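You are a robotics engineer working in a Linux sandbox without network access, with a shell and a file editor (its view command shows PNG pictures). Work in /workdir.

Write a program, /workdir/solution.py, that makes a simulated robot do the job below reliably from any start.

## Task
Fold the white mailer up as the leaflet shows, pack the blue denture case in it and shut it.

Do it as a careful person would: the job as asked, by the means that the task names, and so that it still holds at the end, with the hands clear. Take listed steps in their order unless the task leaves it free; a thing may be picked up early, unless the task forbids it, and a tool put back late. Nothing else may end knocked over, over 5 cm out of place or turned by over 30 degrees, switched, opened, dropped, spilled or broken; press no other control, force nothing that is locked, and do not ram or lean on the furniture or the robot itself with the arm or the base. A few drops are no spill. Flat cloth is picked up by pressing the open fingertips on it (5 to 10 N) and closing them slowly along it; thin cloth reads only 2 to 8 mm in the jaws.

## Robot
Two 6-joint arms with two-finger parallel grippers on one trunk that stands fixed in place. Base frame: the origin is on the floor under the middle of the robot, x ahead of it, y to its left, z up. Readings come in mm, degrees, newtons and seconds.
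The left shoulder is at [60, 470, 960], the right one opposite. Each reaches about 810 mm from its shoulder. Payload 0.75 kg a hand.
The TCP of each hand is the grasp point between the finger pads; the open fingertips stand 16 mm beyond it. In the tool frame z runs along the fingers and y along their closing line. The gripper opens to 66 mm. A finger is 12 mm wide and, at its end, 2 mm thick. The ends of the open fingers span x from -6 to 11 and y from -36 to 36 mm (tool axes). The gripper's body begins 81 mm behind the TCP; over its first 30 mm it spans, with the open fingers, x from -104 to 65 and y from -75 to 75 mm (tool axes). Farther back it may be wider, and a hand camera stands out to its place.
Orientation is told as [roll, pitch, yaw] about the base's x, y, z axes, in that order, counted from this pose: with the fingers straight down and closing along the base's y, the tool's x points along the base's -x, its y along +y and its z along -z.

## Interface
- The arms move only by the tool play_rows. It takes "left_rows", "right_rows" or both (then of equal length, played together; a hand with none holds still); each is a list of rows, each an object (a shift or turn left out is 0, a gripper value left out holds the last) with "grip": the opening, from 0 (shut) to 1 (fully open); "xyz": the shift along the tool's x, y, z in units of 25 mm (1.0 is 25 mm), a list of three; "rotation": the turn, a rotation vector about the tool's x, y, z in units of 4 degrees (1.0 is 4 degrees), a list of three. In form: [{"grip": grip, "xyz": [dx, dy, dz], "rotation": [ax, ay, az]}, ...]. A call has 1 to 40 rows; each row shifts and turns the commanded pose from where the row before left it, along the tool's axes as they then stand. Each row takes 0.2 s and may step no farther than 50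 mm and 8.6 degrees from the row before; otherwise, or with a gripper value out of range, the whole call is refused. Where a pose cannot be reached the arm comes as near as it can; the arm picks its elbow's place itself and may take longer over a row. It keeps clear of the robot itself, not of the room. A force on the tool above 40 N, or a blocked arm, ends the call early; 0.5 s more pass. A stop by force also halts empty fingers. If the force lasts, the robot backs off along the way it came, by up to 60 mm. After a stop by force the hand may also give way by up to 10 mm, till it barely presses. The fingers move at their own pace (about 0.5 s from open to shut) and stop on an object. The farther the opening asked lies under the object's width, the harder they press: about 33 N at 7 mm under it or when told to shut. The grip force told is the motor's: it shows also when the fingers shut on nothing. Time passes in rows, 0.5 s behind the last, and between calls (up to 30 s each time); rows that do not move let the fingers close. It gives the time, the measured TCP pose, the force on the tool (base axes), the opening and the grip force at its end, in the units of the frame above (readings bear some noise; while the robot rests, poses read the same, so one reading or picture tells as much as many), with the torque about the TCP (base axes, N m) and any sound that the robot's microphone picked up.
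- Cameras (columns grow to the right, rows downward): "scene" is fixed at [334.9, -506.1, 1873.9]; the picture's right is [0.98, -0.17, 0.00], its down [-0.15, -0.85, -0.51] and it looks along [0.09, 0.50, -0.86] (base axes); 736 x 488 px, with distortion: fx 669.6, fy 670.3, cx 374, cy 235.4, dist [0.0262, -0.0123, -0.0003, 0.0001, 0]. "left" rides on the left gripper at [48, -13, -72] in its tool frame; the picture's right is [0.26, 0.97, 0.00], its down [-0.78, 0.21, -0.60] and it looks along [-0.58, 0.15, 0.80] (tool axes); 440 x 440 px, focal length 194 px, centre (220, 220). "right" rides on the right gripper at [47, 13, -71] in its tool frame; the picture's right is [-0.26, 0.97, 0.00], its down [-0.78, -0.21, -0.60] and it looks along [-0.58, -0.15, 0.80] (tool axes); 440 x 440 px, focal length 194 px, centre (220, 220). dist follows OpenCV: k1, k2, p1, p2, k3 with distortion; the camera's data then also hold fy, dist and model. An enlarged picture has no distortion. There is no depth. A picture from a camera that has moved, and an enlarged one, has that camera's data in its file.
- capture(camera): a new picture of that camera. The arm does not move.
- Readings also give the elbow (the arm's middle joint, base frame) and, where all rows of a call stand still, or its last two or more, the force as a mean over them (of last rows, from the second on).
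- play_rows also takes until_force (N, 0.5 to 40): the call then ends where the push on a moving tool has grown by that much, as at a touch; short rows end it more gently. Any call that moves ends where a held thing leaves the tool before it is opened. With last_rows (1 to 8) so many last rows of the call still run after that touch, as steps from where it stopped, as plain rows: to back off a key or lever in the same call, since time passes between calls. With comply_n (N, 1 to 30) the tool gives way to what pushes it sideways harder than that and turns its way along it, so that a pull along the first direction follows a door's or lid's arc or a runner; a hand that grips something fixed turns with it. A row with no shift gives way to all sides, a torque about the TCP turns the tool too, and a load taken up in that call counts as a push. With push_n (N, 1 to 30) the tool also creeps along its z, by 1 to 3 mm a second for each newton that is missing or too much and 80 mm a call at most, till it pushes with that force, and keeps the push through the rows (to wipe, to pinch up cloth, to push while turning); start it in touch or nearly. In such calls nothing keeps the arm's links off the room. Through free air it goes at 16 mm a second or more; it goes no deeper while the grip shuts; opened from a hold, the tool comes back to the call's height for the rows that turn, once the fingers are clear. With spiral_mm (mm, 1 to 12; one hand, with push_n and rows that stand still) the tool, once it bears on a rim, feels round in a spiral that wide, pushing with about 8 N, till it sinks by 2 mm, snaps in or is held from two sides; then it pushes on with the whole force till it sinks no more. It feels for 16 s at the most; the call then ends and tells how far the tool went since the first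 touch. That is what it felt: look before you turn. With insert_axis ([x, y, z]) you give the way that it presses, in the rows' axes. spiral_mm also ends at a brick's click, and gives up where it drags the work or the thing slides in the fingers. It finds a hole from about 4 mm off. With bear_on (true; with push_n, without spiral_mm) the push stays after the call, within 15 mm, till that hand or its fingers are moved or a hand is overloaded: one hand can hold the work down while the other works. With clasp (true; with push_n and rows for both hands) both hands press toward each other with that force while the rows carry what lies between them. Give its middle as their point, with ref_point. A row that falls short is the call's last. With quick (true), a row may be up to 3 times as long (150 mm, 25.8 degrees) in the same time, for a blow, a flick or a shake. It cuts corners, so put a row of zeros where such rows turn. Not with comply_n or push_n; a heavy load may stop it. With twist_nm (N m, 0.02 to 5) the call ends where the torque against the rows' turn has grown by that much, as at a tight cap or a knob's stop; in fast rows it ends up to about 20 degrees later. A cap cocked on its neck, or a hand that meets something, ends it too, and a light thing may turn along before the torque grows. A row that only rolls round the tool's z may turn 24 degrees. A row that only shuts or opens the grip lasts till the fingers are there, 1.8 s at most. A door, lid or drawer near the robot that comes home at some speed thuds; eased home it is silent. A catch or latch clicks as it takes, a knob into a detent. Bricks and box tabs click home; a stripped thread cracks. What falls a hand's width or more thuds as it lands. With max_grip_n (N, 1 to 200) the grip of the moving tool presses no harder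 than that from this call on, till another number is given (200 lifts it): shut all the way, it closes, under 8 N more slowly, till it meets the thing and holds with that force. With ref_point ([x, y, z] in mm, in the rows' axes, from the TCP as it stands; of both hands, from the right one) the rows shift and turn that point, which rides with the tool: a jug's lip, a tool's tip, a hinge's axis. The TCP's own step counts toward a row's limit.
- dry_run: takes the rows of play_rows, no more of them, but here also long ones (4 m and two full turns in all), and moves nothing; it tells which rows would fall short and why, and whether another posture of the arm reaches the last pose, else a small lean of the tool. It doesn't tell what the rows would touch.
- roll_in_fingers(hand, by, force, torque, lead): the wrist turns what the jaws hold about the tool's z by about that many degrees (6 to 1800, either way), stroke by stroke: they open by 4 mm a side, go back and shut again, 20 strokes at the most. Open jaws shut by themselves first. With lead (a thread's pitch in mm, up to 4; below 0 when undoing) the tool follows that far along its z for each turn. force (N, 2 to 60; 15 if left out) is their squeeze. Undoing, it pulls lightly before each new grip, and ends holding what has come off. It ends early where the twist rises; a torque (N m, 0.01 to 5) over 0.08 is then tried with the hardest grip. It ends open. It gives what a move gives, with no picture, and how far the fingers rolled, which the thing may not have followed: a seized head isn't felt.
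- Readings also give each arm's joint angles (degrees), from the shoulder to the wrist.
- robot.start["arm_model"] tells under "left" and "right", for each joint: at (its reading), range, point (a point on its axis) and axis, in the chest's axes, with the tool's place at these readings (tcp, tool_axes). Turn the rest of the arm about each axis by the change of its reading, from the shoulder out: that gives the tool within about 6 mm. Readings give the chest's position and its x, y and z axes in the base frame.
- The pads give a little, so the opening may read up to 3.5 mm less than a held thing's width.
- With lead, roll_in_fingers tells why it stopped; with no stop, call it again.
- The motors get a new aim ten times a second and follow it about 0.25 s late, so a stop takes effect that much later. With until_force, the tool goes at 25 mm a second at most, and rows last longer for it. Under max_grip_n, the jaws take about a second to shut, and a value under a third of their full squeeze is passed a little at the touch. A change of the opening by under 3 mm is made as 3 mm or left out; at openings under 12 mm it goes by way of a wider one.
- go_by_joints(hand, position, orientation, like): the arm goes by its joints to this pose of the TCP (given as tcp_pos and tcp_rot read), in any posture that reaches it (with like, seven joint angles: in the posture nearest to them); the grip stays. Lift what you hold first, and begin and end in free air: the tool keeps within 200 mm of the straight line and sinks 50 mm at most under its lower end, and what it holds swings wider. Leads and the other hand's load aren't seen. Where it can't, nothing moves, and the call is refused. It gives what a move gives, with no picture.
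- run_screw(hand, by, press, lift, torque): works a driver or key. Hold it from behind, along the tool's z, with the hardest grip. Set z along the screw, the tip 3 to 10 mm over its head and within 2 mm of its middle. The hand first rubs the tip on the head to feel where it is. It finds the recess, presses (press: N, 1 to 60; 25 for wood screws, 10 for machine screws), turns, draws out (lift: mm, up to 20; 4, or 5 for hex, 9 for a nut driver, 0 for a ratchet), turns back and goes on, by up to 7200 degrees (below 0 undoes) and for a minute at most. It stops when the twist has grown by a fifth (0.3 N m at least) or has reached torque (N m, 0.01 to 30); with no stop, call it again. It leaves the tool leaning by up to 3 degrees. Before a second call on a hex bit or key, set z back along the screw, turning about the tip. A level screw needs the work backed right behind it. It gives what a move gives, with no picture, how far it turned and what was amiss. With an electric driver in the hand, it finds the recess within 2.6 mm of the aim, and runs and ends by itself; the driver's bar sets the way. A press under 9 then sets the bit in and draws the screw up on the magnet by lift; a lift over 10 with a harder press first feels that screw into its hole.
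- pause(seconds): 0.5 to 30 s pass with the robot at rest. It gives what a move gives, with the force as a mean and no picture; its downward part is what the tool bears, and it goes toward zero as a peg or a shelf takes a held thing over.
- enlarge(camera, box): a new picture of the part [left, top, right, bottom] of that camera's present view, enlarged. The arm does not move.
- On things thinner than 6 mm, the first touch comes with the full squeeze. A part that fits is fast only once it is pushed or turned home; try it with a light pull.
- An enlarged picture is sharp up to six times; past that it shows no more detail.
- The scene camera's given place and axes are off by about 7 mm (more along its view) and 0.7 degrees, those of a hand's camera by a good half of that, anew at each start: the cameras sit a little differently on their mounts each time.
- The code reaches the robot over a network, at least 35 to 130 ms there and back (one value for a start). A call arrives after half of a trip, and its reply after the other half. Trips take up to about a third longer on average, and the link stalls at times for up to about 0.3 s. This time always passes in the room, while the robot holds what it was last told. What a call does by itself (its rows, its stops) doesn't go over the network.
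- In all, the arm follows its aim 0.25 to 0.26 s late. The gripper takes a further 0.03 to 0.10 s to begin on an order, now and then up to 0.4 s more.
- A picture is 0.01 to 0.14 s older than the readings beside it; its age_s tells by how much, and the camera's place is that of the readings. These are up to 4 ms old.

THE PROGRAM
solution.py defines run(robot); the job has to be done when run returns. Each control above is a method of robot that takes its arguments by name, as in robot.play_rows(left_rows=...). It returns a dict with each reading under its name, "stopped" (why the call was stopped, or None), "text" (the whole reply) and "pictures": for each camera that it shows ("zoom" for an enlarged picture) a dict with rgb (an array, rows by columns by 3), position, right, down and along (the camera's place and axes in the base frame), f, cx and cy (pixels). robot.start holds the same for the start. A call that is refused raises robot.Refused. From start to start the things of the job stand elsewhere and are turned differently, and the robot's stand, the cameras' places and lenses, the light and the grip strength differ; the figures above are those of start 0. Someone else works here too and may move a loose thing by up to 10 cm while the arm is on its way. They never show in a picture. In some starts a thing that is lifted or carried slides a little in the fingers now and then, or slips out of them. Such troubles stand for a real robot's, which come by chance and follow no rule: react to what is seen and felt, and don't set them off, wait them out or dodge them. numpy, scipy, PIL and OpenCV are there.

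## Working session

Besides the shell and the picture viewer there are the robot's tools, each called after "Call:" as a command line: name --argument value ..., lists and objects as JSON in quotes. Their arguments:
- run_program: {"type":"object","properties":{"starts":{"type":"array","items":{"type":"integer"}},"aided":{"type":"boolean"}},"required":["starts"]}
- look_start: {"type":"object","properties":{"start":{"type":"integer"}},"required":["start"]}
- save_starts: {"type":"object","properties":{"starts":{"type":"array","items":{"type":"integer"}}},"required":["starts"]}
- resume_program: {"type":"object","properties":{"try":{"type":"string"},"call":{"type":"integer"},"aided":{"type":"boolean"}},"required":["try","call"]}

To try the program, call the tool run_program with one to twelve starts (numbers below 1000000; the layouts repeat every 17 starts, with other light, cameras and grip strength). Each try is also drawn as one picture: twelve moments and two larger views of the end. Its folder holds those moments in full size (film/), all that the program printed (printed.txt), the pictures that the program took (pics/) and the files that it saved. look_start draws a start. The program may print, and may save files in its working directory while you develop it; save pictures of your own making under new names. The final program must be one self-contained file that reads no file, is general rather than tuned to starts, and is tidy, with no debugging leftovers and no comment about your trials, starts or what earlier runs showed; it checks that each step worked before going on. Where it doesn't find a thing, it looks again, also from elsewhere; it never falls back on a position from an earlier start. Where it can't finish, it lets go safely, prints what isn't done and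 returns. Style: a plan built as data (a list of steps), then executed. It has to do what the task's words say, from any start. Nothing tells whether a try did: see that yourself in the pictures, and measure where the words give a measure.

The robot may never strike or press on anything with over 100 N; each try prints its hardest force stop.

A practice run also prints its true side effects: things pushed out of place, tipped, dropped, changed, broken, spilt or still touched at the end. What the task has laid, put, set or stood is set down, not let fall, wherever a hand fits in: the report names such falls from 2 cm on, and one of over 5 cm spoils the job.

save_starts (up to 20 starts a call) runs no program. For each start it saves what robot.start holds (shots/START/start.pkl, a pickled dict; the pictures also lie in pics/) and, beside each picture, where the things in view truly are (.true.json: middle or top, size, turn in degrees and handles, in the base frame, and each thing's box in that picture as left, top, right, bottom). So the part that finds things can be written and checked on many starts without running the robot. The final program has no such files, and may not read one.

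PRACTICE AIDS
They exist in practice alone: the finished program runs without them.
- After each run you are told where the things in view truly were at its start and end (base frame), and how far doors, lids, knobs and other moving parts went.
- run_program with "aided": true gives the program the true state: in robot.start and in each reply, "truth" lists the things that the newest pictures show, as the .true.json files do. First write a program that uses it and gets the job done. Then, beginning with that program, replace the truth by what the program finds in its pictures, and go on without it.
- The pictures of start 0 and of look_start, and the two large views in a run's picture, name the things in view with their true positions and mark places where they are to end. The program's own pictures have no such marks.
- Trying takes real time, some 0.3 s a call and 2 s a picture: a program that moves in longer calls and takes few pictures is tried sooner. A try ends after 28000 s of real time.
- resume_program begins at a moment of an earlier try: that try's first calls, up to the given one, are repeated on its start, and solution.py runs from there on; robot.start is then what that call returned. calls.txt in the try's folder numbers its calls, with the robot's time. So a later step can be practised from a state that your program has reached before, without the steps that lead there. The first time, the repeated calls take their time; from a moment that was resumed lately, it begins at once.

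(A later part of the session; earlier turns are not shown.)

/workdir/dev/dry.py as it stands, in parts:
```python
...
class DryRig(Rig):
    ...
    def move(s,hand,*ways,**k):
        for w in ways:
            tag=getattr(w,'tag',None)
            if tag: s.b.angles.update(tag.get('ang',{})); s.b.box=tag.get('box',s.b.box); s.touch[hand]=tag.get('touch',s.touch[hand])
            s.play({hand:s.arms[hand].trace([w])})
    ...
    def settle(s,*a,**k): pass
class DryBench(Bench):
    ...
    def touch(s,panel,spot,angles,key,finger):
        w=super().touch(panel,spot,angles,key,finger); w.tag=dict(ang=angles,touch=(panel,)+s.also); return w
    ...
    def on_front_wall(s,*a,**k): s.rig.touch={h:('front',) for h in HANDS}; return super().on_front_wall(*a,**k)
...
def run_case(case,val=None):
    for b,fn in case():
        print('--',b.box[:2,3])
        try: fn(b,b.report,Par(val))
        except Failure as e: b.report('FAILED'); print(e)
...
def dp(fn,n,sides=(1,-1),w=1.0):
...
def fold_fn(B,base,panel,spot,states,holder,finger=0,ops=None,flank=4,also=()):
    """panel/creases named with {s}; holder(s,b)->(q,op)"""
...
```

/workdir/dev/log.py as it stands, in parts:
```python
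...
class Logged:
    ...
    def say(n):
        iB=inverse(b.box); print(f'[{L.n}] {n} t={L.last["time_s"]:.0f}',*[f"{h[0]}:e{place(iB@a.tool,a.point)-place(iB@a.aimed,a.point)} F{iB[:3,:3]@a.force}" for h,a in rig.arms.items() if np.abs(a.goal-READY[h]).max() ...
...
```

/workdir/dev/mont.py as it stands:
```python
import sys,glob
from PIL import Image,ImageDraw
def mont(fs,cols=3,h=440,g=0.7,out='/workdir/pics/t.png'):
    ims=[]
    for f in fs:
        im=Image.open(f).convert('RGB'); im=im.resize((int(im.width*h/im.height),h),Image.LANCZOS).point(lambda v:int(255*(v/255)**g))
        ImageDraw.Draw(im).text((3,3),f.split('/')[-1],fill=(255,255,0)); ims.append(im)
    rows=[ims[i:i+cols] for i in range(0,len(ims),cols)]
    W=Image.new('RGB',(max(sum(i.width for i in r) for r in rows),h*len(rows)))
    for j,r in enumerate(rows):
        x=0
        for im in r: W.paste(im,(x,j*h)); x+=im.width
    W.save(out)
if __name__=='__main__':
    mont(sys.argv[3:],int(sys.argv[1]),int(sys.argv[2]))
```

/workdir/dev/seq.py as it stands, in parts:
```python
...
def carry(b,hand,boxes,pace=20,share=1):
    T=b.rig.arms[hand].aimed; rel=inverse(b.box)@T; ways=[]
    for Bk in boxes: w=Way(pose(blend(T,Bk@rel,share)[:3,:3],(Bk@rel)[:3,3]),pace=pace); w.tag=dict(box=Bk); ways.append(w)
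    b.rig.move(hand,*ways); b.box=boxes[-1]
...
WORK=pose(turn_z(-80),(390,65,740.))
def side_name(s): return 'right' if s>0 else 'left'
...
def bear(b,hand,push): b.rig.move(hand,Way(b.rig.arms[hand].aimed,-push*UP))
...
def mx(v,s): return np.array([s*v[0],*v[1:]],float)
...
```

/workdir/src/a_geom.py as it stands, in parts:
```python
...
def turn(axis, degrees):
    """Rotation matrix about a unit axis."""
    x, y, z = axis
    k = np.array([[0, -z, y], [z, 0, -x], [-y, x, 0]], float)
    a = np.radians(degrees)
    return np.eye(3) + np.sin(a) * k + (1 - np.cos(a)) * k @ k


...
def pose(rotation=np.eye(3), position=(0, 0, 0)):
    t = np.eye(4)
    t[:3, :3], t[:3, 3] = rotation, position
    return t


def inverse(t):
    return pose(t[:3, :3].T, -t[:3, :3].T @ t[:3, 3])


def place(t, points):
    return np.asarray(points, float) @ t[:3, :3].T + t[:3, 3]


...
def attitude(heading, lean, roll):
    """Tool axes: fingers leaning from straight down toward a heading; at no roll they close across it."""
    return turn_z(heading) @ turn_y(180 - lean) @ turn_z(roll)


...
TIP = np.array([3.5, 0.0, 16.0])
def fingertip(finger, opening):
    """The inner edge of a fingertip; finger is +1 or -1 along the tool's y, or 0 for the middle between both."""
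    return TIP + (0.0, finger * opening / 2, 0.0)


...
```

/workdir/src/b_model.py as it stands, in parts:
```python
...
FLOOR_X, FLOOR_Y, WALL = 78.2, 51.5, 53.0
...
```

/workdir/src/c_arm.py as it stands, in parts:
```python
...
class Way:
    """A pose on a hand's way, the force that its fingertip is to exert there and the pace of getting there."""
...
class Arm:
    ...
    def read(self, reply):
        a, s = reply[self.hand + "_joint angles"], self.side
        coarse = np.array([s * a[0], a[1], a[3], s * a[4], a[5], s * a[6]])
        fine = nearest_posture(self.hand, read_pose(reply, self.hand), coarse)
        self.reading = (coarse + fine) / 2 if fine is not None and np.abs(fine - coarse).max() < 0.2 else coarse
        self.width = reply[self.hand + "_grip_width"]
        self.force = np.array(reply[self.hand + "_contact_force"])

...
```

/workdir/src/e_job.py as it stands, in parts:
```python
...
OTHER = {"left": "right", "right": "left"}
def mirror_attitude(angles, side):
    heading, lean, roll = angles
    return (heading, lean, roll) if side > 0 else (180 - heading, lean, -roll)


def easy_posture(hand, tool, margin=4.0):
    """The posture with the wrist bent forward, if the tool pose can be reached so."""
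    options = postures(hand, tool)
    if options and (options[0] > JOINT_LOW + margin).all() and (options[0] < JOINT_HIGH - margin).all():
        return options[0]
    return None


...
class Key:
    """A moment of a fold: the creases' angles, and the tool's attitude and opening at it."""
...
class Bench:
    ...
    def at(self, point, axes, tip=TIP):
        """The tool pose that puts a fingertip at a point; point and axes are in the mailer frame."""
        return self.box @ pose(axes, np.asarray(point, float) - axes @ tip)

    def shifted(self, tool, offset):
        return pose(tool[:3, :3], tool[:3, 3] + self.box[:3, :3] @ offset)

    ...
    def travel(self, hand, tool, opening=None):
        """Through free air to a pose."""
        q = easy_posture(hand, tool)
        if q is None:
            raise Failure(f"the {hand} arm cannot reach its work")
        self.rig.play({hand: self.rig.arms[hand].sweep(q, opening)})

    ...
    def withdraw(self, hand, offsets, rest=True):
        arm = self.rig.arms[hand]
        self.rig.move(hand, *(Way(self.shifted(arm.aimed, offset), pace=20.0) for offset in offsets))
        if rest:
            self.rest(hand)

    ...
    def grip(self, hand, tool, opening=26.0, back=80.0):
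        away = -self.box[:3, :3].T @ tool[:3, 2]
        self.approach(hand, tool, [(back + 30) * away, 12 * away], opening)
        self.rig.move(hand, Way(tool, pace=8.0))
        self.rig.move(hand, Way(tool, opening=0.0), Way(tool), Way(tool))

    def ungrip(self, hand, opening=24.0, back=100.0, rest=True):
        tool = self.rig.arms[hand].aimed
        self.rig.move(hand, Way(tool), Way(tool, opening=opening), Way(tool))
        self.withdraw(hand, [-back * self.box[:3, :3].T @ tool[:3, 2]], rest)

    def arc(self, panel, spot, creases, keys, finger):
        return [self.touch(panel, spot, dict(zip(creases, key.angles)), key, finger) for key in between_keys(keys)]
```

```bash
cd /workdir; cat dev/chk.py dev/dry.py
```

```text
# offline clearance checker
def _box(x0,x1,y0,y1,z0,z1):
    N=np.array([[-1,0,0],[1,0,0],[0,-1,0],[0,1,0],[0,0,-1],[0,0,1.]]); d=np.array([-x0,x1,-y0,y1,-z0,z1.__float__()])
    ax=[np.linspace(a,b,max(2,int((b-a)/12)+1)) for a,b in((x0,x1),(y0,y1),(z0,z1))]
    G=np.stack(np.meshgrid(*ax,indexing='ij'),-1).reshape(-1,3); return N,d,G[(G@N.T-d).max(1)>-1e-6]
BODY={'rail':_box(-19,19,-75,75,-102,-74),'flange':_box(-37,29,-45,45,-102,-95),'motor':_box(-65,12,-30,30,-134,-102),'box':_box(-116,-65,-26,26,-137,-93),
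      'cam':_box(19,65,-38,38,-100,-70),'wrist':_box(-29,29,-29,29,-225,-134)}
def finger_poly(s,op):
    w=op/2; P=[((0,0,1),16),((0,0,-1),74),((-1,0,.397),2+.397*16),((1,0,.287),9.5+.287*16),((0,-s,-.096),-w-.096*16),((0,s,.445),w+2+.445*16),((0,s,0),w+25),((1,0,0),29),((-1,0,0),29)]
    N=np.array([p[0] for p in P],float); d=np.array([p[1] for p in P]); n=np.linalg.norm(N,axis=1); return N/n[:,None],d/n
def _panel_pts():
    out={}
    for k,(_,_,_,o) in PANELS.items():
        lo,hi=o.min(0),o.max(0); G=np.stack(np.meshgrid(np.arange(lo[0]+1,hi[0],5),np.arange(lo[1]+1,hi[1],5)),-1).reshape(-1,2); G=G[inside_outline(o,G)]
        E=np.vstack([np.linspace(a,b,max(2,int(np.linalg.norm(b-a)/4))) for a,b in zip(o,np.roll(o,-1,0))]); G=np.vstack([G,E]); out[k]=np.c_[G,np.full(len(G),1.45)]
    return out
PP=_panel_pts(); PNAME=np.concatenate([[k]*len(v) for k,v in PP.items()])
def box_pts(B,ang):
    F=panel_frames(ang); return np.vstack([place(B@F[k],v) for k,v in PP.items()])
def arm_pts(h,q,op):
    T,P,_=chain(h,q); hp=np.vstack([b[2] for b in BODY.values()]+[finger_edges(0,op,np.arange(0,90,6.))])
    return T,place(T,hp),np.vstack([np.linspace(P[3],P[2],12),np.linspace(P[2],P[0],8)])
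def sdf(T,op,pts,fingers=True,body=True):
    p=place(inverse(T),pts); parts=([(k,b[0],b[1]) for k,b in BODY.items()] if body else [])+([(f'f{s:+d}',*finger_poly(s,op)) for s in(-1,1)] if fingers else [])
    D=np.stack([(p@N.T-d).max(1) for _,N,d in parts],1); return D,[k for k,_,_ in parts]
def clear(h,q,op,B,ang,other=None,touch=(),c=None):
    """dict of clearances"""
    T,hp,links=arm_pts(h,q,op); out={}
    bp=box_pts(B,ang); near=np.linalg.norm(bp-place(T,(0,0,-70)),axis=1)<190; bp=bp[near]; nm=PNAME[near]
    if len(bp):
        D,parts=sdf(T,op,bp); D=D-1.45; Db=D[:,:-2]; i,j=np.unravel_index(Db.argmin(),Db.shape); out['body']=(Db[i,j],parts[j]+'/'+nm[i])
        Df=D[:,-2:].copy(); Df[np.isin(nm,touch)]=99; i,j=np.unravel_index(Df.argmin(),Df.shape); out['fing']=(Df[i,j],parts[-2+j]+'/'+nm[i])
    nb=sum(len(b[2]) for b in BODY.values()); on=np.ones(len(hp),bool) if c is None else (hp[:,0]+hp[:,1]>c-15)
    z=np.where(on,hp[:,2]-740,99); out['bench']=(z[:nb].min(),''); out['tipz']=(z[nb:].min(),'')
    pl=lambda p:np.hypot(np.maximum(p[:,0]-185,0),np.maximum(p[:,2]-833,0))+np.minimum(np.maximum(p[:,0]-185,p[:,2]-833),0)
    out['plate']=(min(pl(hp).min(),pl(links[:16]).min()-30),'')
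    lf=lambda p:((p[:,0]+p[:,1]-(800 if c is None else max(800,c+550)))/2**.5*-1)*.86+(p[:,2]-740)*.5
    k=(hp[:,0]-hp[:,1]<480)&(hp[:,2]<1020); out['leaf']=(lf(hp[k]).min() if k.any() else 99,'')
    if other is not None:
        oh='left' if h=='right' else 'right'; T2,hp2,l2=arm_pts(oh,*other); D,parts=sdf(T,op,hp2); i,j=np.unravel_index(D.argmin(),D.shape)
        d2=min(sdf(T,op,l2)[0].min()-32,sdf(T2,other[1],links)[0].min()-32,np.linalg.norm(links[:,None]-l2,axis=2).min()-64); out['arms']=(min(D[i,j],d2),parts[j] if D[i,j]<d2 else 'link')
    m=np.minimum(q-JOINT_LOW,JOINT_HIGH-q); m[2]=q[2]-11.2-15; out['joint']=(m.min(),f'q{m.argmin()+1}'); out['sing']=(abs(q[4]),'')
    return out
WANT=dict(body=8,fing=3,bench=8,tipz=1.5,plate=15,leaf=20,arms=25,joint=8,sing=15)
def worst(list_):
    W={}
    for n,o in enumerate(list_):
        for k,v in o.items():
            if k not in W or v[0]<W[k][0]: W[k]=(v[0],v[1],n)
    return W
def show(W,N): return ' '.join(f"{'!' if v[0]<WANT[k] else ''}{k}={v[0]:.0f}"+(f"({v[1]}@{v[2]}/{N})" if v[0]<WANT[k]*1.0 else '') for k,v in W.items() if v[0]<3*WANT[k])
import glob,sys,pickle
for f in sorted(glob.glob('/workdir/src/[a-y]*.py')): exec(compile(open(f).read(),f,'exec'))
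exec(open('/workdir/dev/chk.py').read())
np.set_printoptions(precision=0,suppress=True,linewidth=200)
START=pickle.load(open('/workdir/shots/10/start.pkl','rb'))
def clear2(r,c):
    o=clear(*r[:7],c=c); oh=OTHER[r[0]]
    if np.abs(r[5][0]-READY[oh]).max()>1:
        o2=clear(oh,*r[5],r[3],r[4],None,r[7],c)
        for k in('body','fing'):
            if k in o2 and o2[k][0]<o.get(k,(99,))[0]: o[k]=(o2[k][0],'OTHER '+o2[k][1])
    return o
class DryRobot:
    start=START
    def pause(s,**k): return None
class DryRig(Rig):
    def __init__(s):
        super().__init__(DryRobot()); s.rec=[]; s.tags={}
        for h in HANDS: s.arms[h].goal=READY[h].copy()
    def take(s,r): return r
    def move(s,hand,*ways,**k):
        for w in ways:
            tag=getattr(w,'tag',None)
            if tag: s.b.angles.update(tag.get('ang',{})); s.b.box=tag.get('box',s.b.box); s.touch[hand]=tag.get('touch',s.touch[hand])
            s.play({hand:s.arms[hand].trace([w])})
    def play(s,traces,**k):
        for h,tr in traces.items():
            a=s.arms[h]
            for q,p,op in tr:
                a.goal,a.push=q,p
                if op is not None: a.opening=op
                o=s.arms[OTHER[h]]; s.rec.append((h,q,a.opening,s.b.box,dict(s.b.angles),(o.goal,o.opening),s.touch[h],s.touch[o.hand]))
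    def settle(s,*a,**k): pass
class DryBench(Bench):
    def __init__(s,box,c=None,**ang):
        rig=DryRig(); super().__init__(rig); rig.b=s; rig.touch={h:() for h in HANDS}; s.box=box; s.c=c; s.angles.update(ang); s.quiet=False; s.also=()
    def touch(s,panel,spot,angles,key,finger):
        w=super().touch(panel,spot,angles,key,finger); w.tag=dict(ang=angles,touch=(panel,)+s.also); return w
    def press(s,hand,spot,*a,**k): s.rig.touch[hand]=('floor','right inner','left inner'); super().press(hand,spot,*a,**k)
    def on_front_wall(s,*a,**k): s.rig.touch={h:('front',) for h in HANDS}; return super().on_front_wall(*a,**k)
    def report(s,name):
        rec=s.rig.rec; s.rig.rec=[]
        if not rec: return
        W=worst([clear2(r,s.c) for r in rec]); Q=np.array([r[1] for r in rec])
        if not s.quiet: print(f'{name:14s}',rec[-1][0][0],show(W,len(rec)),'| q',Q[-1])
        return W
def box_at(x,y,yaw): return pose(turn_z(yaw),(x,y,740.))
class Par:
    """P(name,default,sigma): tunable"""
    def __init__(s,val=None): s.val=val or {}; s.seen={}
    def __call__(s,n,d,sg):
        d=np.array(d,float); s.seen[n]=(d,np.zeros_like(d)+sg); v=s.val.get(n,d); return tuple(v) if v.ndim else float(v)
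def cost_of(case,val,stride=2):
    P=Par(val); tot=0
    for b,fn in case():
        b.quiet=True
        try: fn(b,lambda n:None,P)
        except (Failure,ValueError): tot+=50/(1+len(b.rig.rec)/30)+20
        rec=b.rig.rec
        if rec:
            W=worst([clear2(r,b.c) for r in rec[::-stride]]); Q=np.array([r[1] for r in rec])
            tot+=sum(max(0,(WANT[k]*1.5-v[0])/max(WANT[k],6))**2*(0 if k=='tipz' and v[0]>0 else 1) for k,v in W.items())
            tot+=(max(0,np.abs(Q[:,3]).max()-105)/25)**2+(max(0,np.abs(Q[:,5]).max()-145)/20)**2
    return tot+0.05*sum((((val.get(n,d)-d)/(sg+1e-9))**2).sum() for n,(d,sg) in P.seen.items()),P
def _job(v): return cost_of(_CASE,v)[0]
def optimise(case,gens=10,pop=16,seed=0):
    import multiprocessing as mp
    global _CASE; _CASE=case; rng=np.random.default_rng(seed); c0,P=cost_of(case,{}); best=(c0,{n:d for n,(d,_) in P.seen.items()}); mean=dict(best[1]); sc=1.0
    with mp.Pool(2) as pool:
        for g in range(gens):
            vs=[{n:mean[n]+sc*sg*rng.normal(size=d.shape) for n,(d,sg) in P.seen.items()} for _ in range(pop)]
            cs=pool.map(_job,vs); el=sorted(list(zip(cs,vs))+[best],key=lambda t:t[0])[:4]; best=el[0]
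            mean={n:sum(w*v[n] for w,(_,v) in zip((.45,.27,.18,.1),el)) for n in mean}; sc*=0.86
    print('cost',round(c0,2),'->',round(best[0],2),{n:np.round(v).astype(int).tolist() for n,v in best[1].items()})
    run_case(case,best[1]); return best[1]
def run_case(case,val=None):
    for b,fn in case():
        print('--',b.box[:2,3])
        try: fn(b,b.report,Par(val))
        except Failure as e: b.report('FAILED'); print(e)
def scan_hold(hand,boxes,angs,spots,top=6,other=None,op=0,leans=(0,10,20,30,40,50)):
    """best static holding attitudes"""
    out=[]
    for spot in spots:
      for hd in range(0,360,20):
        for lean in leans:
          for roll in (range(-180,180,30) if lean else [0]):
            sc=[]
            for B,c in boxes:
                ax=attitude(hd,lean,roll); q=easy_posture(hand,B@pose(ax,np.array([*spot,5.])-ax@TIP),12)
                if q is None or abs(q[3])>115 or abs(q[5])>155 or q[2]<40 or q[4]<18: break
                W=worst([clear(hand,q,op,B,a,other,('floor','right inner','left inner'),c) for a in angs]); sc.append(min((v[0]/WANT[k],k,v[1]) for k,v in W.items() if k not in('tipz','joint','sing')))
                if sc[-1][0]<-0.6: break
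            else: out.append((min(sc),spot,(hd,lean,roll),q))
    for o in sorted(out,key=lambda t:-t[0][0])[:top]: print(round(o[0][0],2),o[0][1:],*o[1:])
GRID=[(hd,ln,ro) for ln in(0,10,20,30,40,50,60,70,80,90) for hd in(range(0,360,15) if ln else [180]) for ro in range(-180,180,20)]
GR=np.array([attitude(*g) for g in GRID])
def pen(W,q): return sum(max(0,(WANT[k]*1.5-v[0])/max(WANT[k],6))**2*(0 if k=='tipz' and v[0]>1 else 1) for k,v in W.items())+(max(0,abs(q[3])-110)/25)**2+(max(0,abs(q[5])-140)/20)**2
def _state_cost(k):
    fn=_FN; C=np.full(len(GRID),1e3); Q=np.zeros((len(GRID),2,6))
    for i,g in enumerate(GRID):
        tot=0
        for j,s in enumerate(_SIDES):
            r=fn(k,mirror_attitude(g,s),s)
            if r is None: break
            h,tool,op,B,ang,other,touch,extra=r; q=easy_posture(h,tool,8)
            if q is None or q[4]<10 or extra>6: break
            tot+=pen(clear(h,q,op,B,ang,other,touch,None),q)+extra; Q[i,j]=q
            if tot>25: break
        else: C[i]=tot/len(_SIDES)
    return C,Q
def dp(fn,n,sides=(1,-1),w=1.0):
    import multiprocessing as mp
    global _FN,_SIDES; _FN,_SIDES=fn,sides
    with mp.Pool(2) as pool: R=pool.map(_state_cost,range(n))
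    idx=[np.flatnonzero(C<999) for C,_ in R]
    if min(map(len,idx))==0: print('infeasible',[len(i) for i in idx]); return
    V=R[0][0][idx[0]]; back=[]
    for k in range(1,n):
        a,b=idx[k-1],idx[k]; ang=np.degrees(np.arccos(np.clip((np.einsum('aij,bij->ab',GR[a],GR[b])-1)/2,-1,1)))
        dq=np.abs(R[k-1][1][a][:,None]-R[k][1][b][None]).max((2,3)); M=V[:,None]+w*(ang/40)**2+(np.maximum(dq-60,0)/30)**2
        back.append(M.argmin(0)); V=M.min(0)+R[k][0][b]
    i=V.argmin(); tot=V[i]; path=[i]
    for bk in back[::-1]: i=bk[i]; path.append(i)
    path=[idx[k][i] for k,i in enumerate(path[::-1])]
    print('dp',round(tot,1),[(GRID[i],round(R[k][0][i],1)) for k,i in enumerate(path)],'best each',[round(C.min(),1) for C,_ in R])
    return [GRID[i] for i in path]
def fold_fn(B,base,panel,spot,states,holder,finger=0,ops=None,flank=4,also=()):
    """panel/creases named with {s}; holder(s,b)->(q,op)"""
    def fn(k,att,s):
        h=side_name(s); b=Bench(None); b.box=B; b.angles.update({a.format(s=h,o=OTHER[h]):v for a,v in {**base,**states[k]}.items()})
        op=ops[k] if ops else 0; f=finger*s; sp=(s*spot[0],spot[1]); pn=panel.format(s=h)
        try: w=b.touch(pn,sp,{},Key((),att,op),f)
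        except ValueError: return None
        depth=-place(inverse(B@panel_frames(b.angles)[pn])@w.tool,fingertip(f,op))[2]
        return h,w.tool,op,B,b.angles,holder(s,b),(pn,)+tuple(a.format(s=h) for a in also),(max(0,depth-flank)/6)**2
    return fn
```

```bash
cd /workdir; cut -c1-260 runs/028_start10/printed.txt | head -24; ls runs/028_start10/pics runs/028_start10/film
```

```text
[10] grip t=202 r:e[-0.2  0.5 -0.1] F[-0.4 -2.9  1.8] [366.0, 24.0, 741.0] y-38.0 t0 bw=82 fw=80 lbe=-1 lfe=-1 llw=2 lid=10 rbe=-1 rfe=-1
[11] carried t=205 r:e[ 2.2 -0.6 -0. ] F[ 4.3 -2.8  2.3] [388.0, 61.0, 741.0] y-80.0 t0 bw=82 fw=80 lbe=-1 lfe=-1 llw=2 lid=10 rbe=-1 rfe=-1
[15] at work t=212 [388.0, 61.0, 741.0] y-80.0 t0 bw=82 fw=80 lbe=-1 lfe=-1 llw=2 lid=10 rbe=-1 rfe=-1
[24] grip t=224 r:e[-1.9  1.5  0.5] F[-0.1 -0.9  8.8] [391.0, 62.0, 742.0] y-80.0 t0 bw=81 fw=79 lbe=-1 lfe=-1 llw=2 lid=10 rbe=-1 rfe=-1
[29] at ear t=232 l:e[ 0.9 -2.   0.2] F[-0.4 -1.   0.8] r:e[-1.9  1.4  0.6] F[-0.3 -0.1 10.4] [390.0, 62.0, 742.0] y-80.0 t0 bw=81 fw=79 lbe=-1 lfe=-1 llw=2 lid=10 rbe=-1 rfe=-1
[30] ear over t=236 l:e[-1.6  4.5  4.9] F[-2.4 -2.6  2.5] r:e[-1.6  1.5  0.3] F[-2.5  1.1  9.6] [390.0, 62.0, 741.0] y-80.0 t0 bw=67 fw=79 lbe=148 lfe=-1 llw=2 low=1 lid=10 rbe=-1 rfe=-1 row=1
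[31]     t=236 l:e[-1.6  4.5  4.9] F[-2.4 -2.6  2.5] r:e[-1.6  1.5  0.3] F[-2.5  1.1  9.6] [390.0, 62.0, 741.0] y-80.0 t0 bw=67 fw=79 lbe=148 lfe=-1 llw=2 low=1 lid=10 rbe=-1 rfe=-1 row=1
[35] ear off t=253 r:e[-1.5  1.6  0.3] F[-0.4  0.8 10.4] [390.0, 62.0, 742.0] y-80.0 t0 bw=67 fw=79 lbe=88 lfe=-1 llw=2 low=1 lid=10 rbe=-1 rfe=-1 row=1
[41] at ear t=261 l:e[ 0.2 -0.5  1.4] F[ 2.9  1.  -1.8] r:e[-1.8  1.2  0.3] F[-0.7 -0.1 10.6] [390.0, 62.0, 742.0] y-80.0 t0 bw=67 fw=79 lbe=88 lfe=-1 llw=2 low=1 lid=10 rbe=-1 rfe=-1 row=1
[42] ear over t=266 l:e[ 2.  -7.4  1.7] F[-1.8 -1.4  1.4] r:e[-2.   1.3  0.4] F[ 0.4  0.2 11.2] [390.0, 62.0, 742.0] y-80.0 t0 bw=67 fw=79 lbe=88 lfe=163 llw=2 low=1 lid=10 rbe=-1 rfe=-1 row=1
[43]     t=266 l:e[ 2.  -7.4  1.7] F[-1.8 -1.4  1.4] r:e[-2.   1.3  0.4] F[ 0.4  0.2 11.2] [390.0, 62.0, 742.0] y-80.0 t0 bw=67 fw=79 lbe=88 lfe=163 llw=2 low=1 lid=10 rbe=-1 rfe=-1 row=1
[47] ear off t=283 r:e[-2.2  1.3  0.3] F[-0.5  0.1 10.5] [390.0, 62.0, 742.0] y-80.0 t0 bw=67 fw=79 lbe=88 lfe=97 llw=2 low=1 lid=10 rbe=-1 rfe=-1 row=1
[51] ears done t=291 [390.0, 62.0, 741.0] y-80.0 t0 bw=67 fw=79 lbe=88 lfe=97 llw=2 low=1 lid=10 rbe=-1 rfe=-1 row=1
[60] grip t=303 l:e[-0.3  0.4  0.8] F[-0.1 -0.4 10.3] [391.0, 62.0, 742.0] y-80.0 t0 bw=67 fw=79 lbe=88 lfe=97 llw=2 low=1 lid=10 rbe=-1 rfe=-1 row=1
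[65] at ear t=310 l:e[-0.3  0.4  0.9] F[-0.5 -0.6 12.3] r:e[-0.8 -2.7 -2.4] F[-3.9  8.9 -2. ] [391.0, 62.0, 742.0] y-80.0 t0 bw=67 fw=79 lbe=88 lfe=97 llw=2 low=1 lid=10 rbe=-1 rfe=-1 row=1
[66] ear over t=314 l:e[-0.3  0.3  0.9] F[-1.3 -1.  10.8] r:e[ 3.   0.1 -2. ] F[ 2.  -5.3  2.4] [391.0, 62.0, 741.0] y-80.0 t0 bw=66 fw=79 lbe=88 lfe=97 llw=2 low=1 lid=10 rbe=149 rfe=-1 row=1
[67]     t=314 l:e[-0.3  0.3  0.9] F[-1.3 -1.  10.8] r:e[ 3.   0.1 -2. ] F[ 2.  -5.3  2.4] [391.0, 62.0, 741.0] y-80.0 t0 bw=66 fw=79 lbe=88 lfe=97 llw=2 low=1 lid=10 rbe=149 rfe=-1 row=1
[71] ear off t=330 l:e[-0.   0.5  1.1] F[-0.8 -1.  12.6] [391.0, 62.0, 742.0] y-80.0 t0 bw=66 fw=79 lbe=88 lfe=97 llw=2 low=1 lid=10 rbe=89 rfe=-1 row=1
[77] at ear t=338 l:e[-0.1  0.5  1.1] F[ 0.2 -0.6 12.3] r:e[0.7 1.9 0.6] F[-0.9  1.9 -2. ] [391.0, 62.0, 742.0] y-80.0 t0 bw=66 fw=79 lbe=88 lfe=97 llw=2 low=1 lid=10 rbe=89 rfe=-1 row=1
[78] ear over t=343 l:e[-0.1  0.5  1.1] F[-1.5  0.3 11.8] r:e[-6.9 -9.2  1.5] F[ 2.8 -4.2  1.1] [392.0, 62.0, 742.0] y-80.0 t0 bw=66 fw=79 lbe=88 lfe=97 llw=2 low=1 lid=10 rbe=89 rfe=166 row=1
[79]     t=343 l:e[-0.1  0.5  1.1] F[-1.5  0.3 11.8] r:e[-6.9 -9.2  1.5] F[ 2.8 -4.2  1.1] [392.0, 62.0, 742.0] y-80.0 t0 bw=66 fw=79 lbe=88 lfe=97 llw=2 low=1 lid=10 rbe=89 rfe=166 row=1
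[83] ear off t=360 l:e[-0.2  0.4  0.6] F[-0.8 -0.6 11.9] [392.0, 62.0, 742.0] y-80.0 t0 bw=66 fw=79 lbe=88 lfe=97 llw=2 low=1 lid=10 rbe=89 rfe=99 row=1
[87] ears done t=368 [392.0, 62.0, 741.0] y-80.0 t0 bw=66 fw=79 lbe=88 lfe=97 llw=2 low=1 lid=10 rbe=89 rfe=99 row=1
runs/028_start10/film:
00_73s.png
01_92s.png
02_110s.png
03_133s.png
04_161s.png
05_192s.png
06_213s.png
07_236s.png
08_274s.png
09_291s.png
10_330s.png
11_368s.png

runs/028_start10/pics:
127_scene.json
127_scene.png
130_scene.json
130_scene.png
143_scene.json
143_scene.png
153_scene.json
153_scene.png
161_zoom.json
161_zoom.png
167_scene.json
167_scene.png
174_zoom.json
174_zoom.png
184_scene.json
184_scene.png
193_scene.json
193_scene.png
200_zoom.json
200_zoom.png
206_scene.json
206_scene.png
213_zoom.json
213_zoom.png
222_scene.json
222_scene.png
```

View /workdir/runs/028_start10/film.png

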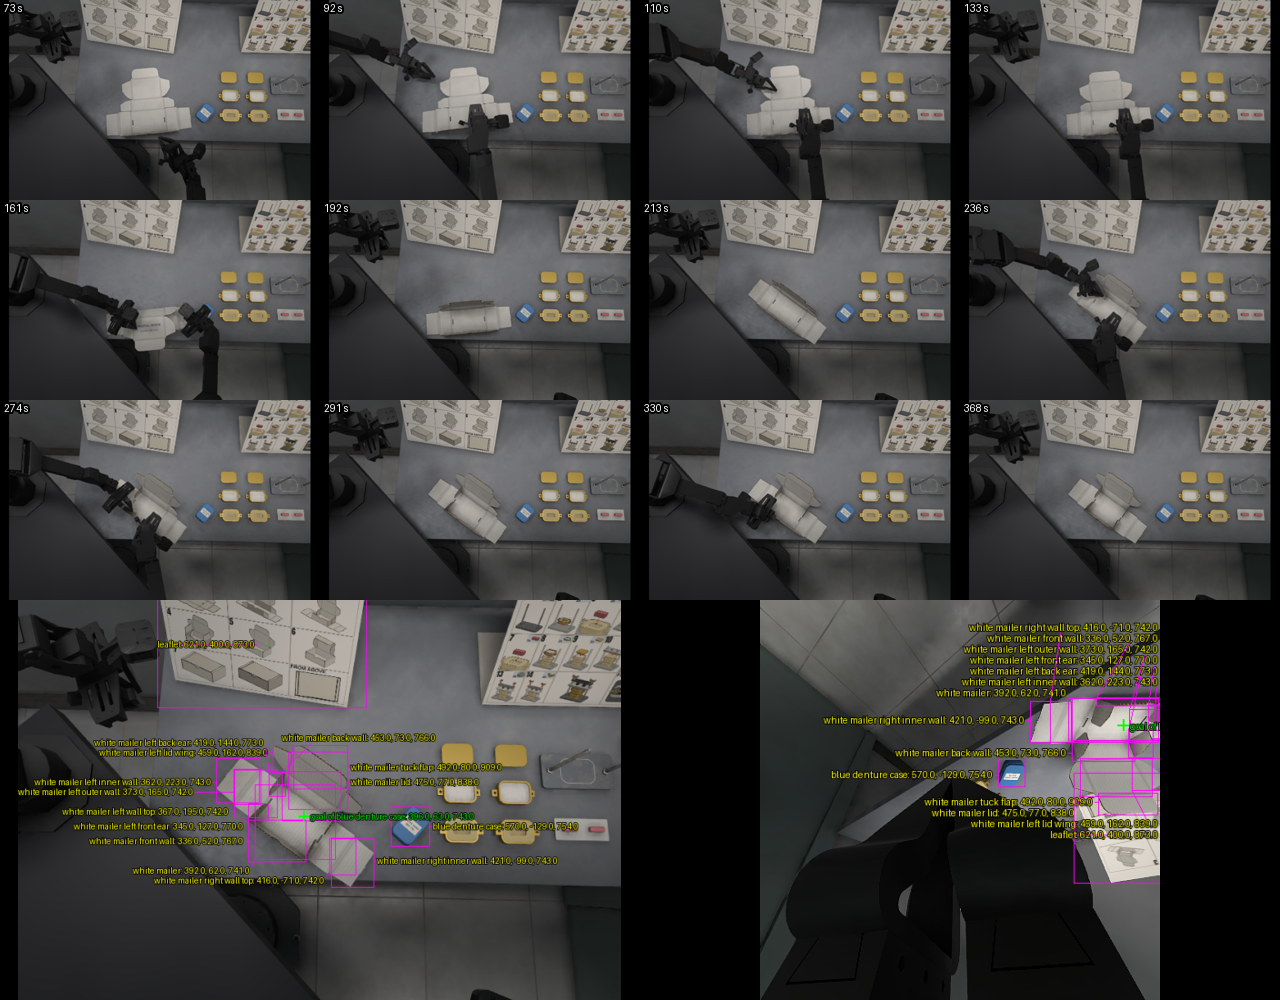

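```bash
cd /workdir; python3 dev/mont.py 2 420 runs/028_start10/pics/161_zoom.png runs/028_start10/pics/174_zoom.png runs/028_start10/pics/200_zoom.png runs/028_start10/pics/213_zoom.png
```

```text
(no output)
```

View /workdir/pics/t.png

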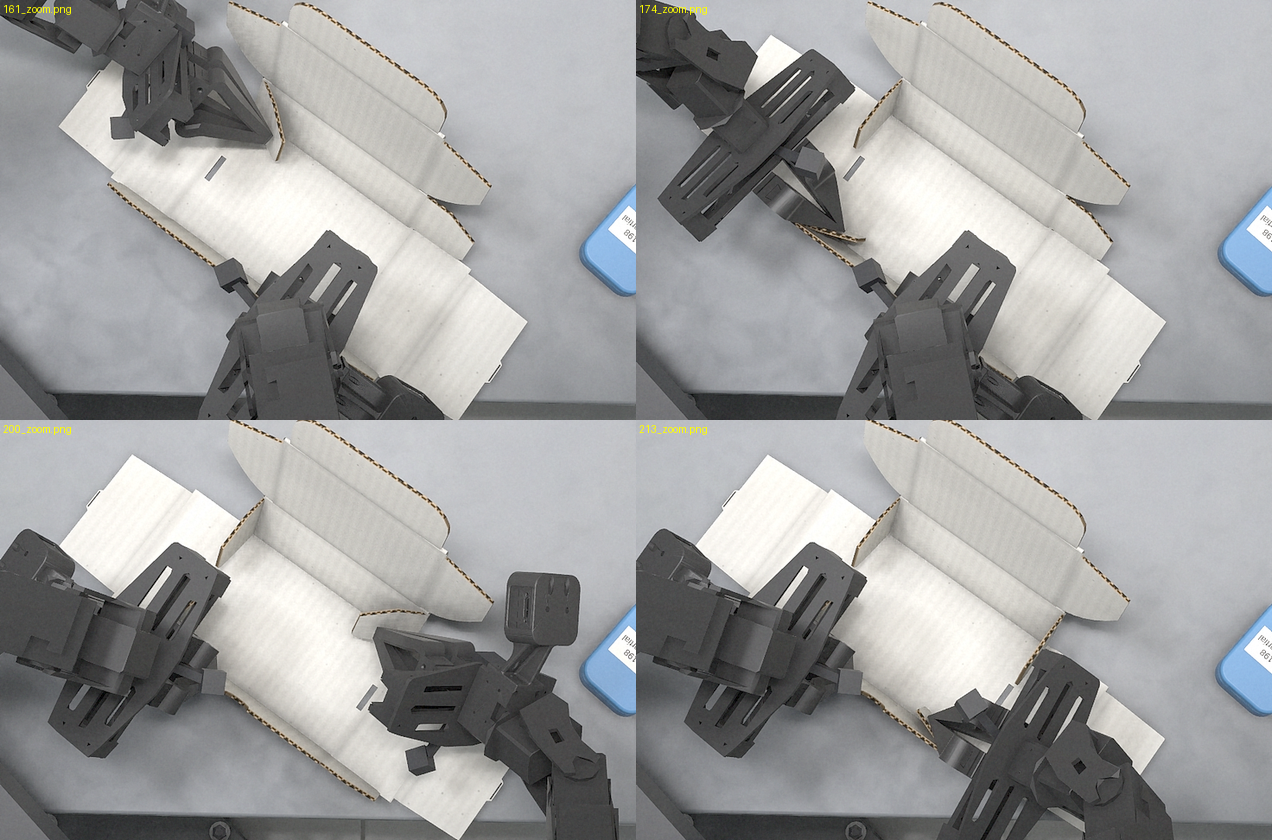

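View /workdir/pics/leaf.png

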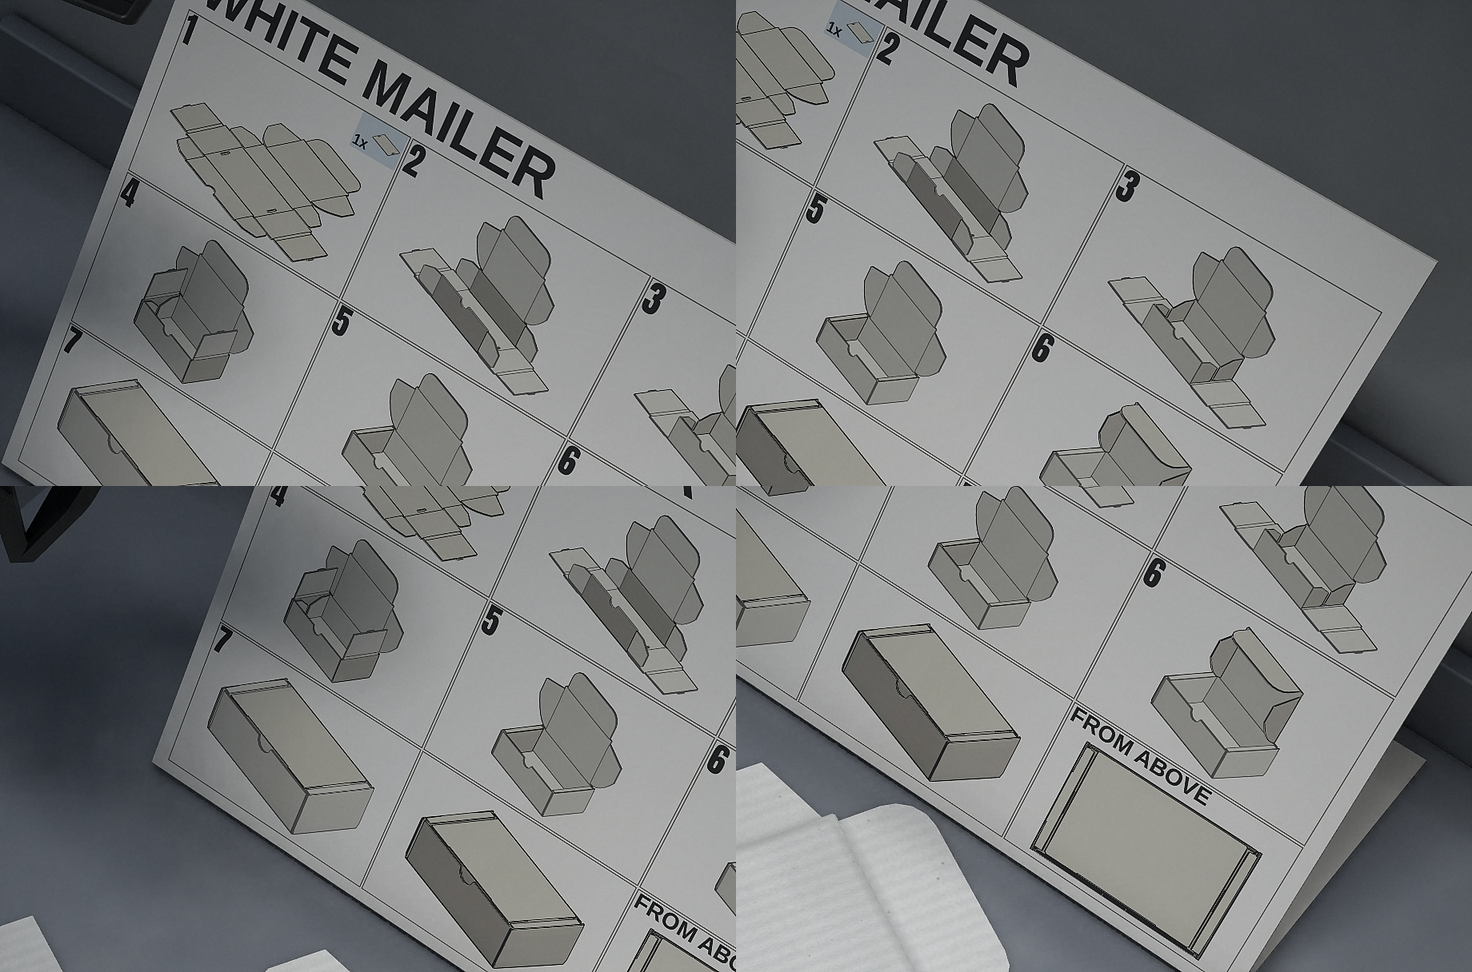

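```bash
cd /workdir; cat >> dev/seq.py <<'EOF'
def rolled(B,s,t):
    r=turn((0,1,0),-s*t); p=np.array([-s*FLOOR_X,0,0.]); return B@pose(r,p-r@p)
def side_wall(b,say,P,s=1):
    h=side_name(s); o=OTHER[h]; B=b.box; m=lambda A:mirror_attitude(A,s); cr=(h+' outer',h+' top',h+' inner'); dry=hasattr(b.rig,'touch')
    b.grip(o,b.on_front_wall(-s*P('gx',42,5),b.angles['front'],s*P('sway',15,5),-s)); say('grip')
    spot=(s*176,P('y',-3,3)); A0,A1,A2,A3,A4=P('A0',(165,72,0),(10,5,10)),P('A1',(140,55,0),(10,8,10)),P('A2',(115,42,0),(10,6,10)),P('A3',(90,32,0),(6,4,5)),P('A4',(90,28,0),(3,3,3))
    keys=[Key((48,0,0),m(A0),0,1),Key((88,10,8),m(A1),0,1.5),Key((90,45,10),m(A2),20,2.5),Key((90,88,10),m(A3),58,3),Key((90,90,45),m(A4),56,3),Key((90,90,80),m(A4),30,3)]
    b.also=cr; ways=b.arc(h+' inner',spot,cr,keys,s); first=ways[0].tool
    if dry: b.rig.touch[h]=cr
    pre=[b.shifted(first,mx(v,s)) for v in[(70,-20,40),(55,-15,-8),(0,0,-4)]]
    carry(b,o,[rolled(B,s,t) for t in(5,10,15,21)]); say('tilted')
    b.rig.arms[h].point=fingertip(s,0); b.travel(h,pre[0],0); b.rig.move(h,Way(pre[1]),Way(pre[2],pace=15)); b.rig.settle(h); say('under')
    if dry: b.angles[cr[0]]=48
    carry(b,o,[rolled(B,s,t) for t in(15,10,5,0)]); bear(b,o,15); say('lowered')
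    for k in range(0,len(ways),P('chunk',4,0).__int__()):
        b.rig.move(h,*ways[k:k+4]); say('roll')
    T=b.rig.arms[h].aimed; mid=place(inverse(B)@T,TIP); end=b.at((s*74.5,mid[1],mid[2]),B[:3,:3].T@T[:3,:3])
    b.rig.move(h,Way(end,opening=0),Way(end),Way(end),Way(end)); b.angles.update(dict.fromkeys(cr,90)); say('pinched')
    b.rig.move(h,Way(end,opening=30),Way(end),Way(end)); say('opened')
    b.withdraw(h,[-90*B[:3,:3].T@end[:3,2]]); b.ungrip(o); say('side done')
EOF
cat > dev/d1.py <<'EOF'
exec(open('dev/dry.py').read()); exec(open('dev/seq.py').read())
E={f'{s} {e} ear':90 for s in('left','right') for e in('front','back')}
def case():
    yield DryBench(WORK,front=80,back=82,lid=5,**E),lambda b,say,P:side_wall(b,say,P,1)
    yield DryBench(WORK,front=88,back=88,lid=5,**E,**{'right outer':90,'right top':90,'right inner':90}),lambda b,say,P:side_wall(b,say,P,-1)
run_case(case)
EOF
export OMP_NUM_THREADS=1 OPENBLAS_NUM_THREADS=1; python3 dev/d1.py
```

```text
-- [390.  65.]
grip           l joint=15 sing=24 fing=4 | q [ -55.   28.  111.    6.   24. -160.]
tilted         l fing=4 plate=38 joint=21 !sing=5(@2/5) | q [ -49.   24.  128. -131.   12.  -21.]
under          r joint=17 fing=4 | q [  29.   42.  111.  113.   59. -154.]
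lowered        l fing=4 plate=41 joint=15 !sing=5(@0/5) | q [ -55.   28.  111.    6.   24. -160.]
roll           r fing=4 joint=22 sing=41 | q [  38.   33.  115.  126.   41. -151.]
roll           r fing=4 arms=62 joint=19 !sing=15(@7/8) | q [  51.   30.  108.  150.   15. -156.]
FAILED         r fing=4 arms=52 !joint=1(q6@0/1) !sing=9(@0/1) | q [  54.   30.  106.  173.    9. -174.]
the right arm cannot follow its way
-- [390.  65.]
grip           r !fing=1(f+1/right top@25/28) | q [ 56.  45.  75.  12.  48. 128.]
tilted         r !fing=1(f+1/right top@1/4) sing=33 | q [49. 40. 93. 53. 33. 87.]
the left arm cannot reach its work
```

```bash
cd /workdir; cat > dev/d1.py <<'EOF'
exec(open('dev/dry.py').read()); exec(open('dev/seq.py').read())
E={f'{s} {e} ear':90 for s in('left','right') for e in('front','back')}
ST=[(20,0,0),(50,0,0),(88,10,8),(90,45,10),(90,88,10),(90,90,45),(90,90,80)]; OPS=[0,0,0,20,58,56,30]
def make(B,done,f,sway=12):
    def holder(s,b):
        o=OTHER[side_name(s)]; return easy_posture(o,b.on_front_wall(-s*36,86,s*sway,-s)),0
    states=[dict(zip(('{s} outer','{s} top','{s} inner'),a)) for a in ST]
    base=dict(front=86,back=84,lid=5,**E); 
    if done: base.update({'{o} outer':90,'{o} top':90,'{o} inner':90})
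    fn0=fold_fn(B,base,'{s} inner',(176,-5),states,holder,f,OPS,8)
    def fn(k,att,s):
        r=fn0(k,att,s)
        if r is None: return None
        y=attitude(*att)[:,1]*f*s; ang=np.degrees(np.arccos(np.clip(-s*y[0],-1,1)))
        ex=(ang/[999,999,200,70,30,14,8][k])**2
        if k==0:
            z=attitude(*att)[:,2]
        return r[:-1]+(r[-1]+ex,)
    return fn
import time
for s,done in((1,False),(-1,True)):
  for f in(1,-1):
    t=time.time(); print(s,f); dp(make(WORK,done,f),len(ST),sides=(s,)); 
EOF
export OMP_NUM_THREADS=1 OPENBLAS_NUM_THREADS=1; time python3 dev/d1.py
```

```text
1 1
dp 10.0 [((180, 60, 0), np.float64(1.2)), ((165, 60, 20), np.float64(0.0)), ((165, 50, 40), np.float64(0.1)), ((165, 40, 60), np.float64(0.3)), ((150, 30, 60), np.float64(1.2)), ((135, 30, 40), np.float64(2.7)), ((105, 30, 20), np.float64(2.8))] best each [np.float64(0.0), np.float64(0.0), np.float64(0.0), np.float64(0.2), np.float64(1.2), np.float64(2.5), np.float64(2.8)]
1 -1
dp 10.0 [((180, 60, 0), np.float64(1.2)), ((180, 50, -20), np.float64(0.1)), ((180, 40, -40), np.float64(0.1)), ((165, 30, -80), np.float64(0.4)), ((150, 20, -120), np.float64(1.6)), ((135, 20, -140), np.float64(2.1)), ((150, 10, -120), np.float64(2.6))] best each [np.float64(0.0), np.float64(0.0), np.float64(0.0), np.float64(0.2), np.float64(1.3), np.float64(2.1), np.float64(2.6)]
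-1 1
dp 11.5 [((180, 50, 80), np.float64(3.4)), ((180, 50, 80), np.float64(0.0)), ((180, 40, 80), np.float64(0.0)), ((165, 30, 80), np.float64(0.2)), ((165, 20, 80), np.float64(1.6)), ((120, 20, 40), np.float64(2.8)), ((105, 30, 20), np.float64(2.8))] best each [np.float64(0.0), np.float64(0.0), np.float64(0.0), np.float64(0.2), np.float64(1.5), np.float64(2.5), np.float64(2.8)]
-1 -1
dp 11.1 [((195, 60, 60), np.float64(0.5)), ((195, 50, 20), np.float64(0.0)), ((195, 40, -20), np.float64(0.1)), ((165, 30, -80), np.float64(0.5)), ((150, 20, -120), np.float64(1.5)), ((135, 20, -140), np.float64(2.1)), ((150, 10, -120), np.float64(2.6))] best each [np.float64(0.0), np.float64(0.0), np.float64(0.0), np.float64(0.2), np.float64(1.5), np.float64(2.1), np.float64(2.6)]
real	1m42.392s
user	3m1.043s
sys	0m3.123s
```

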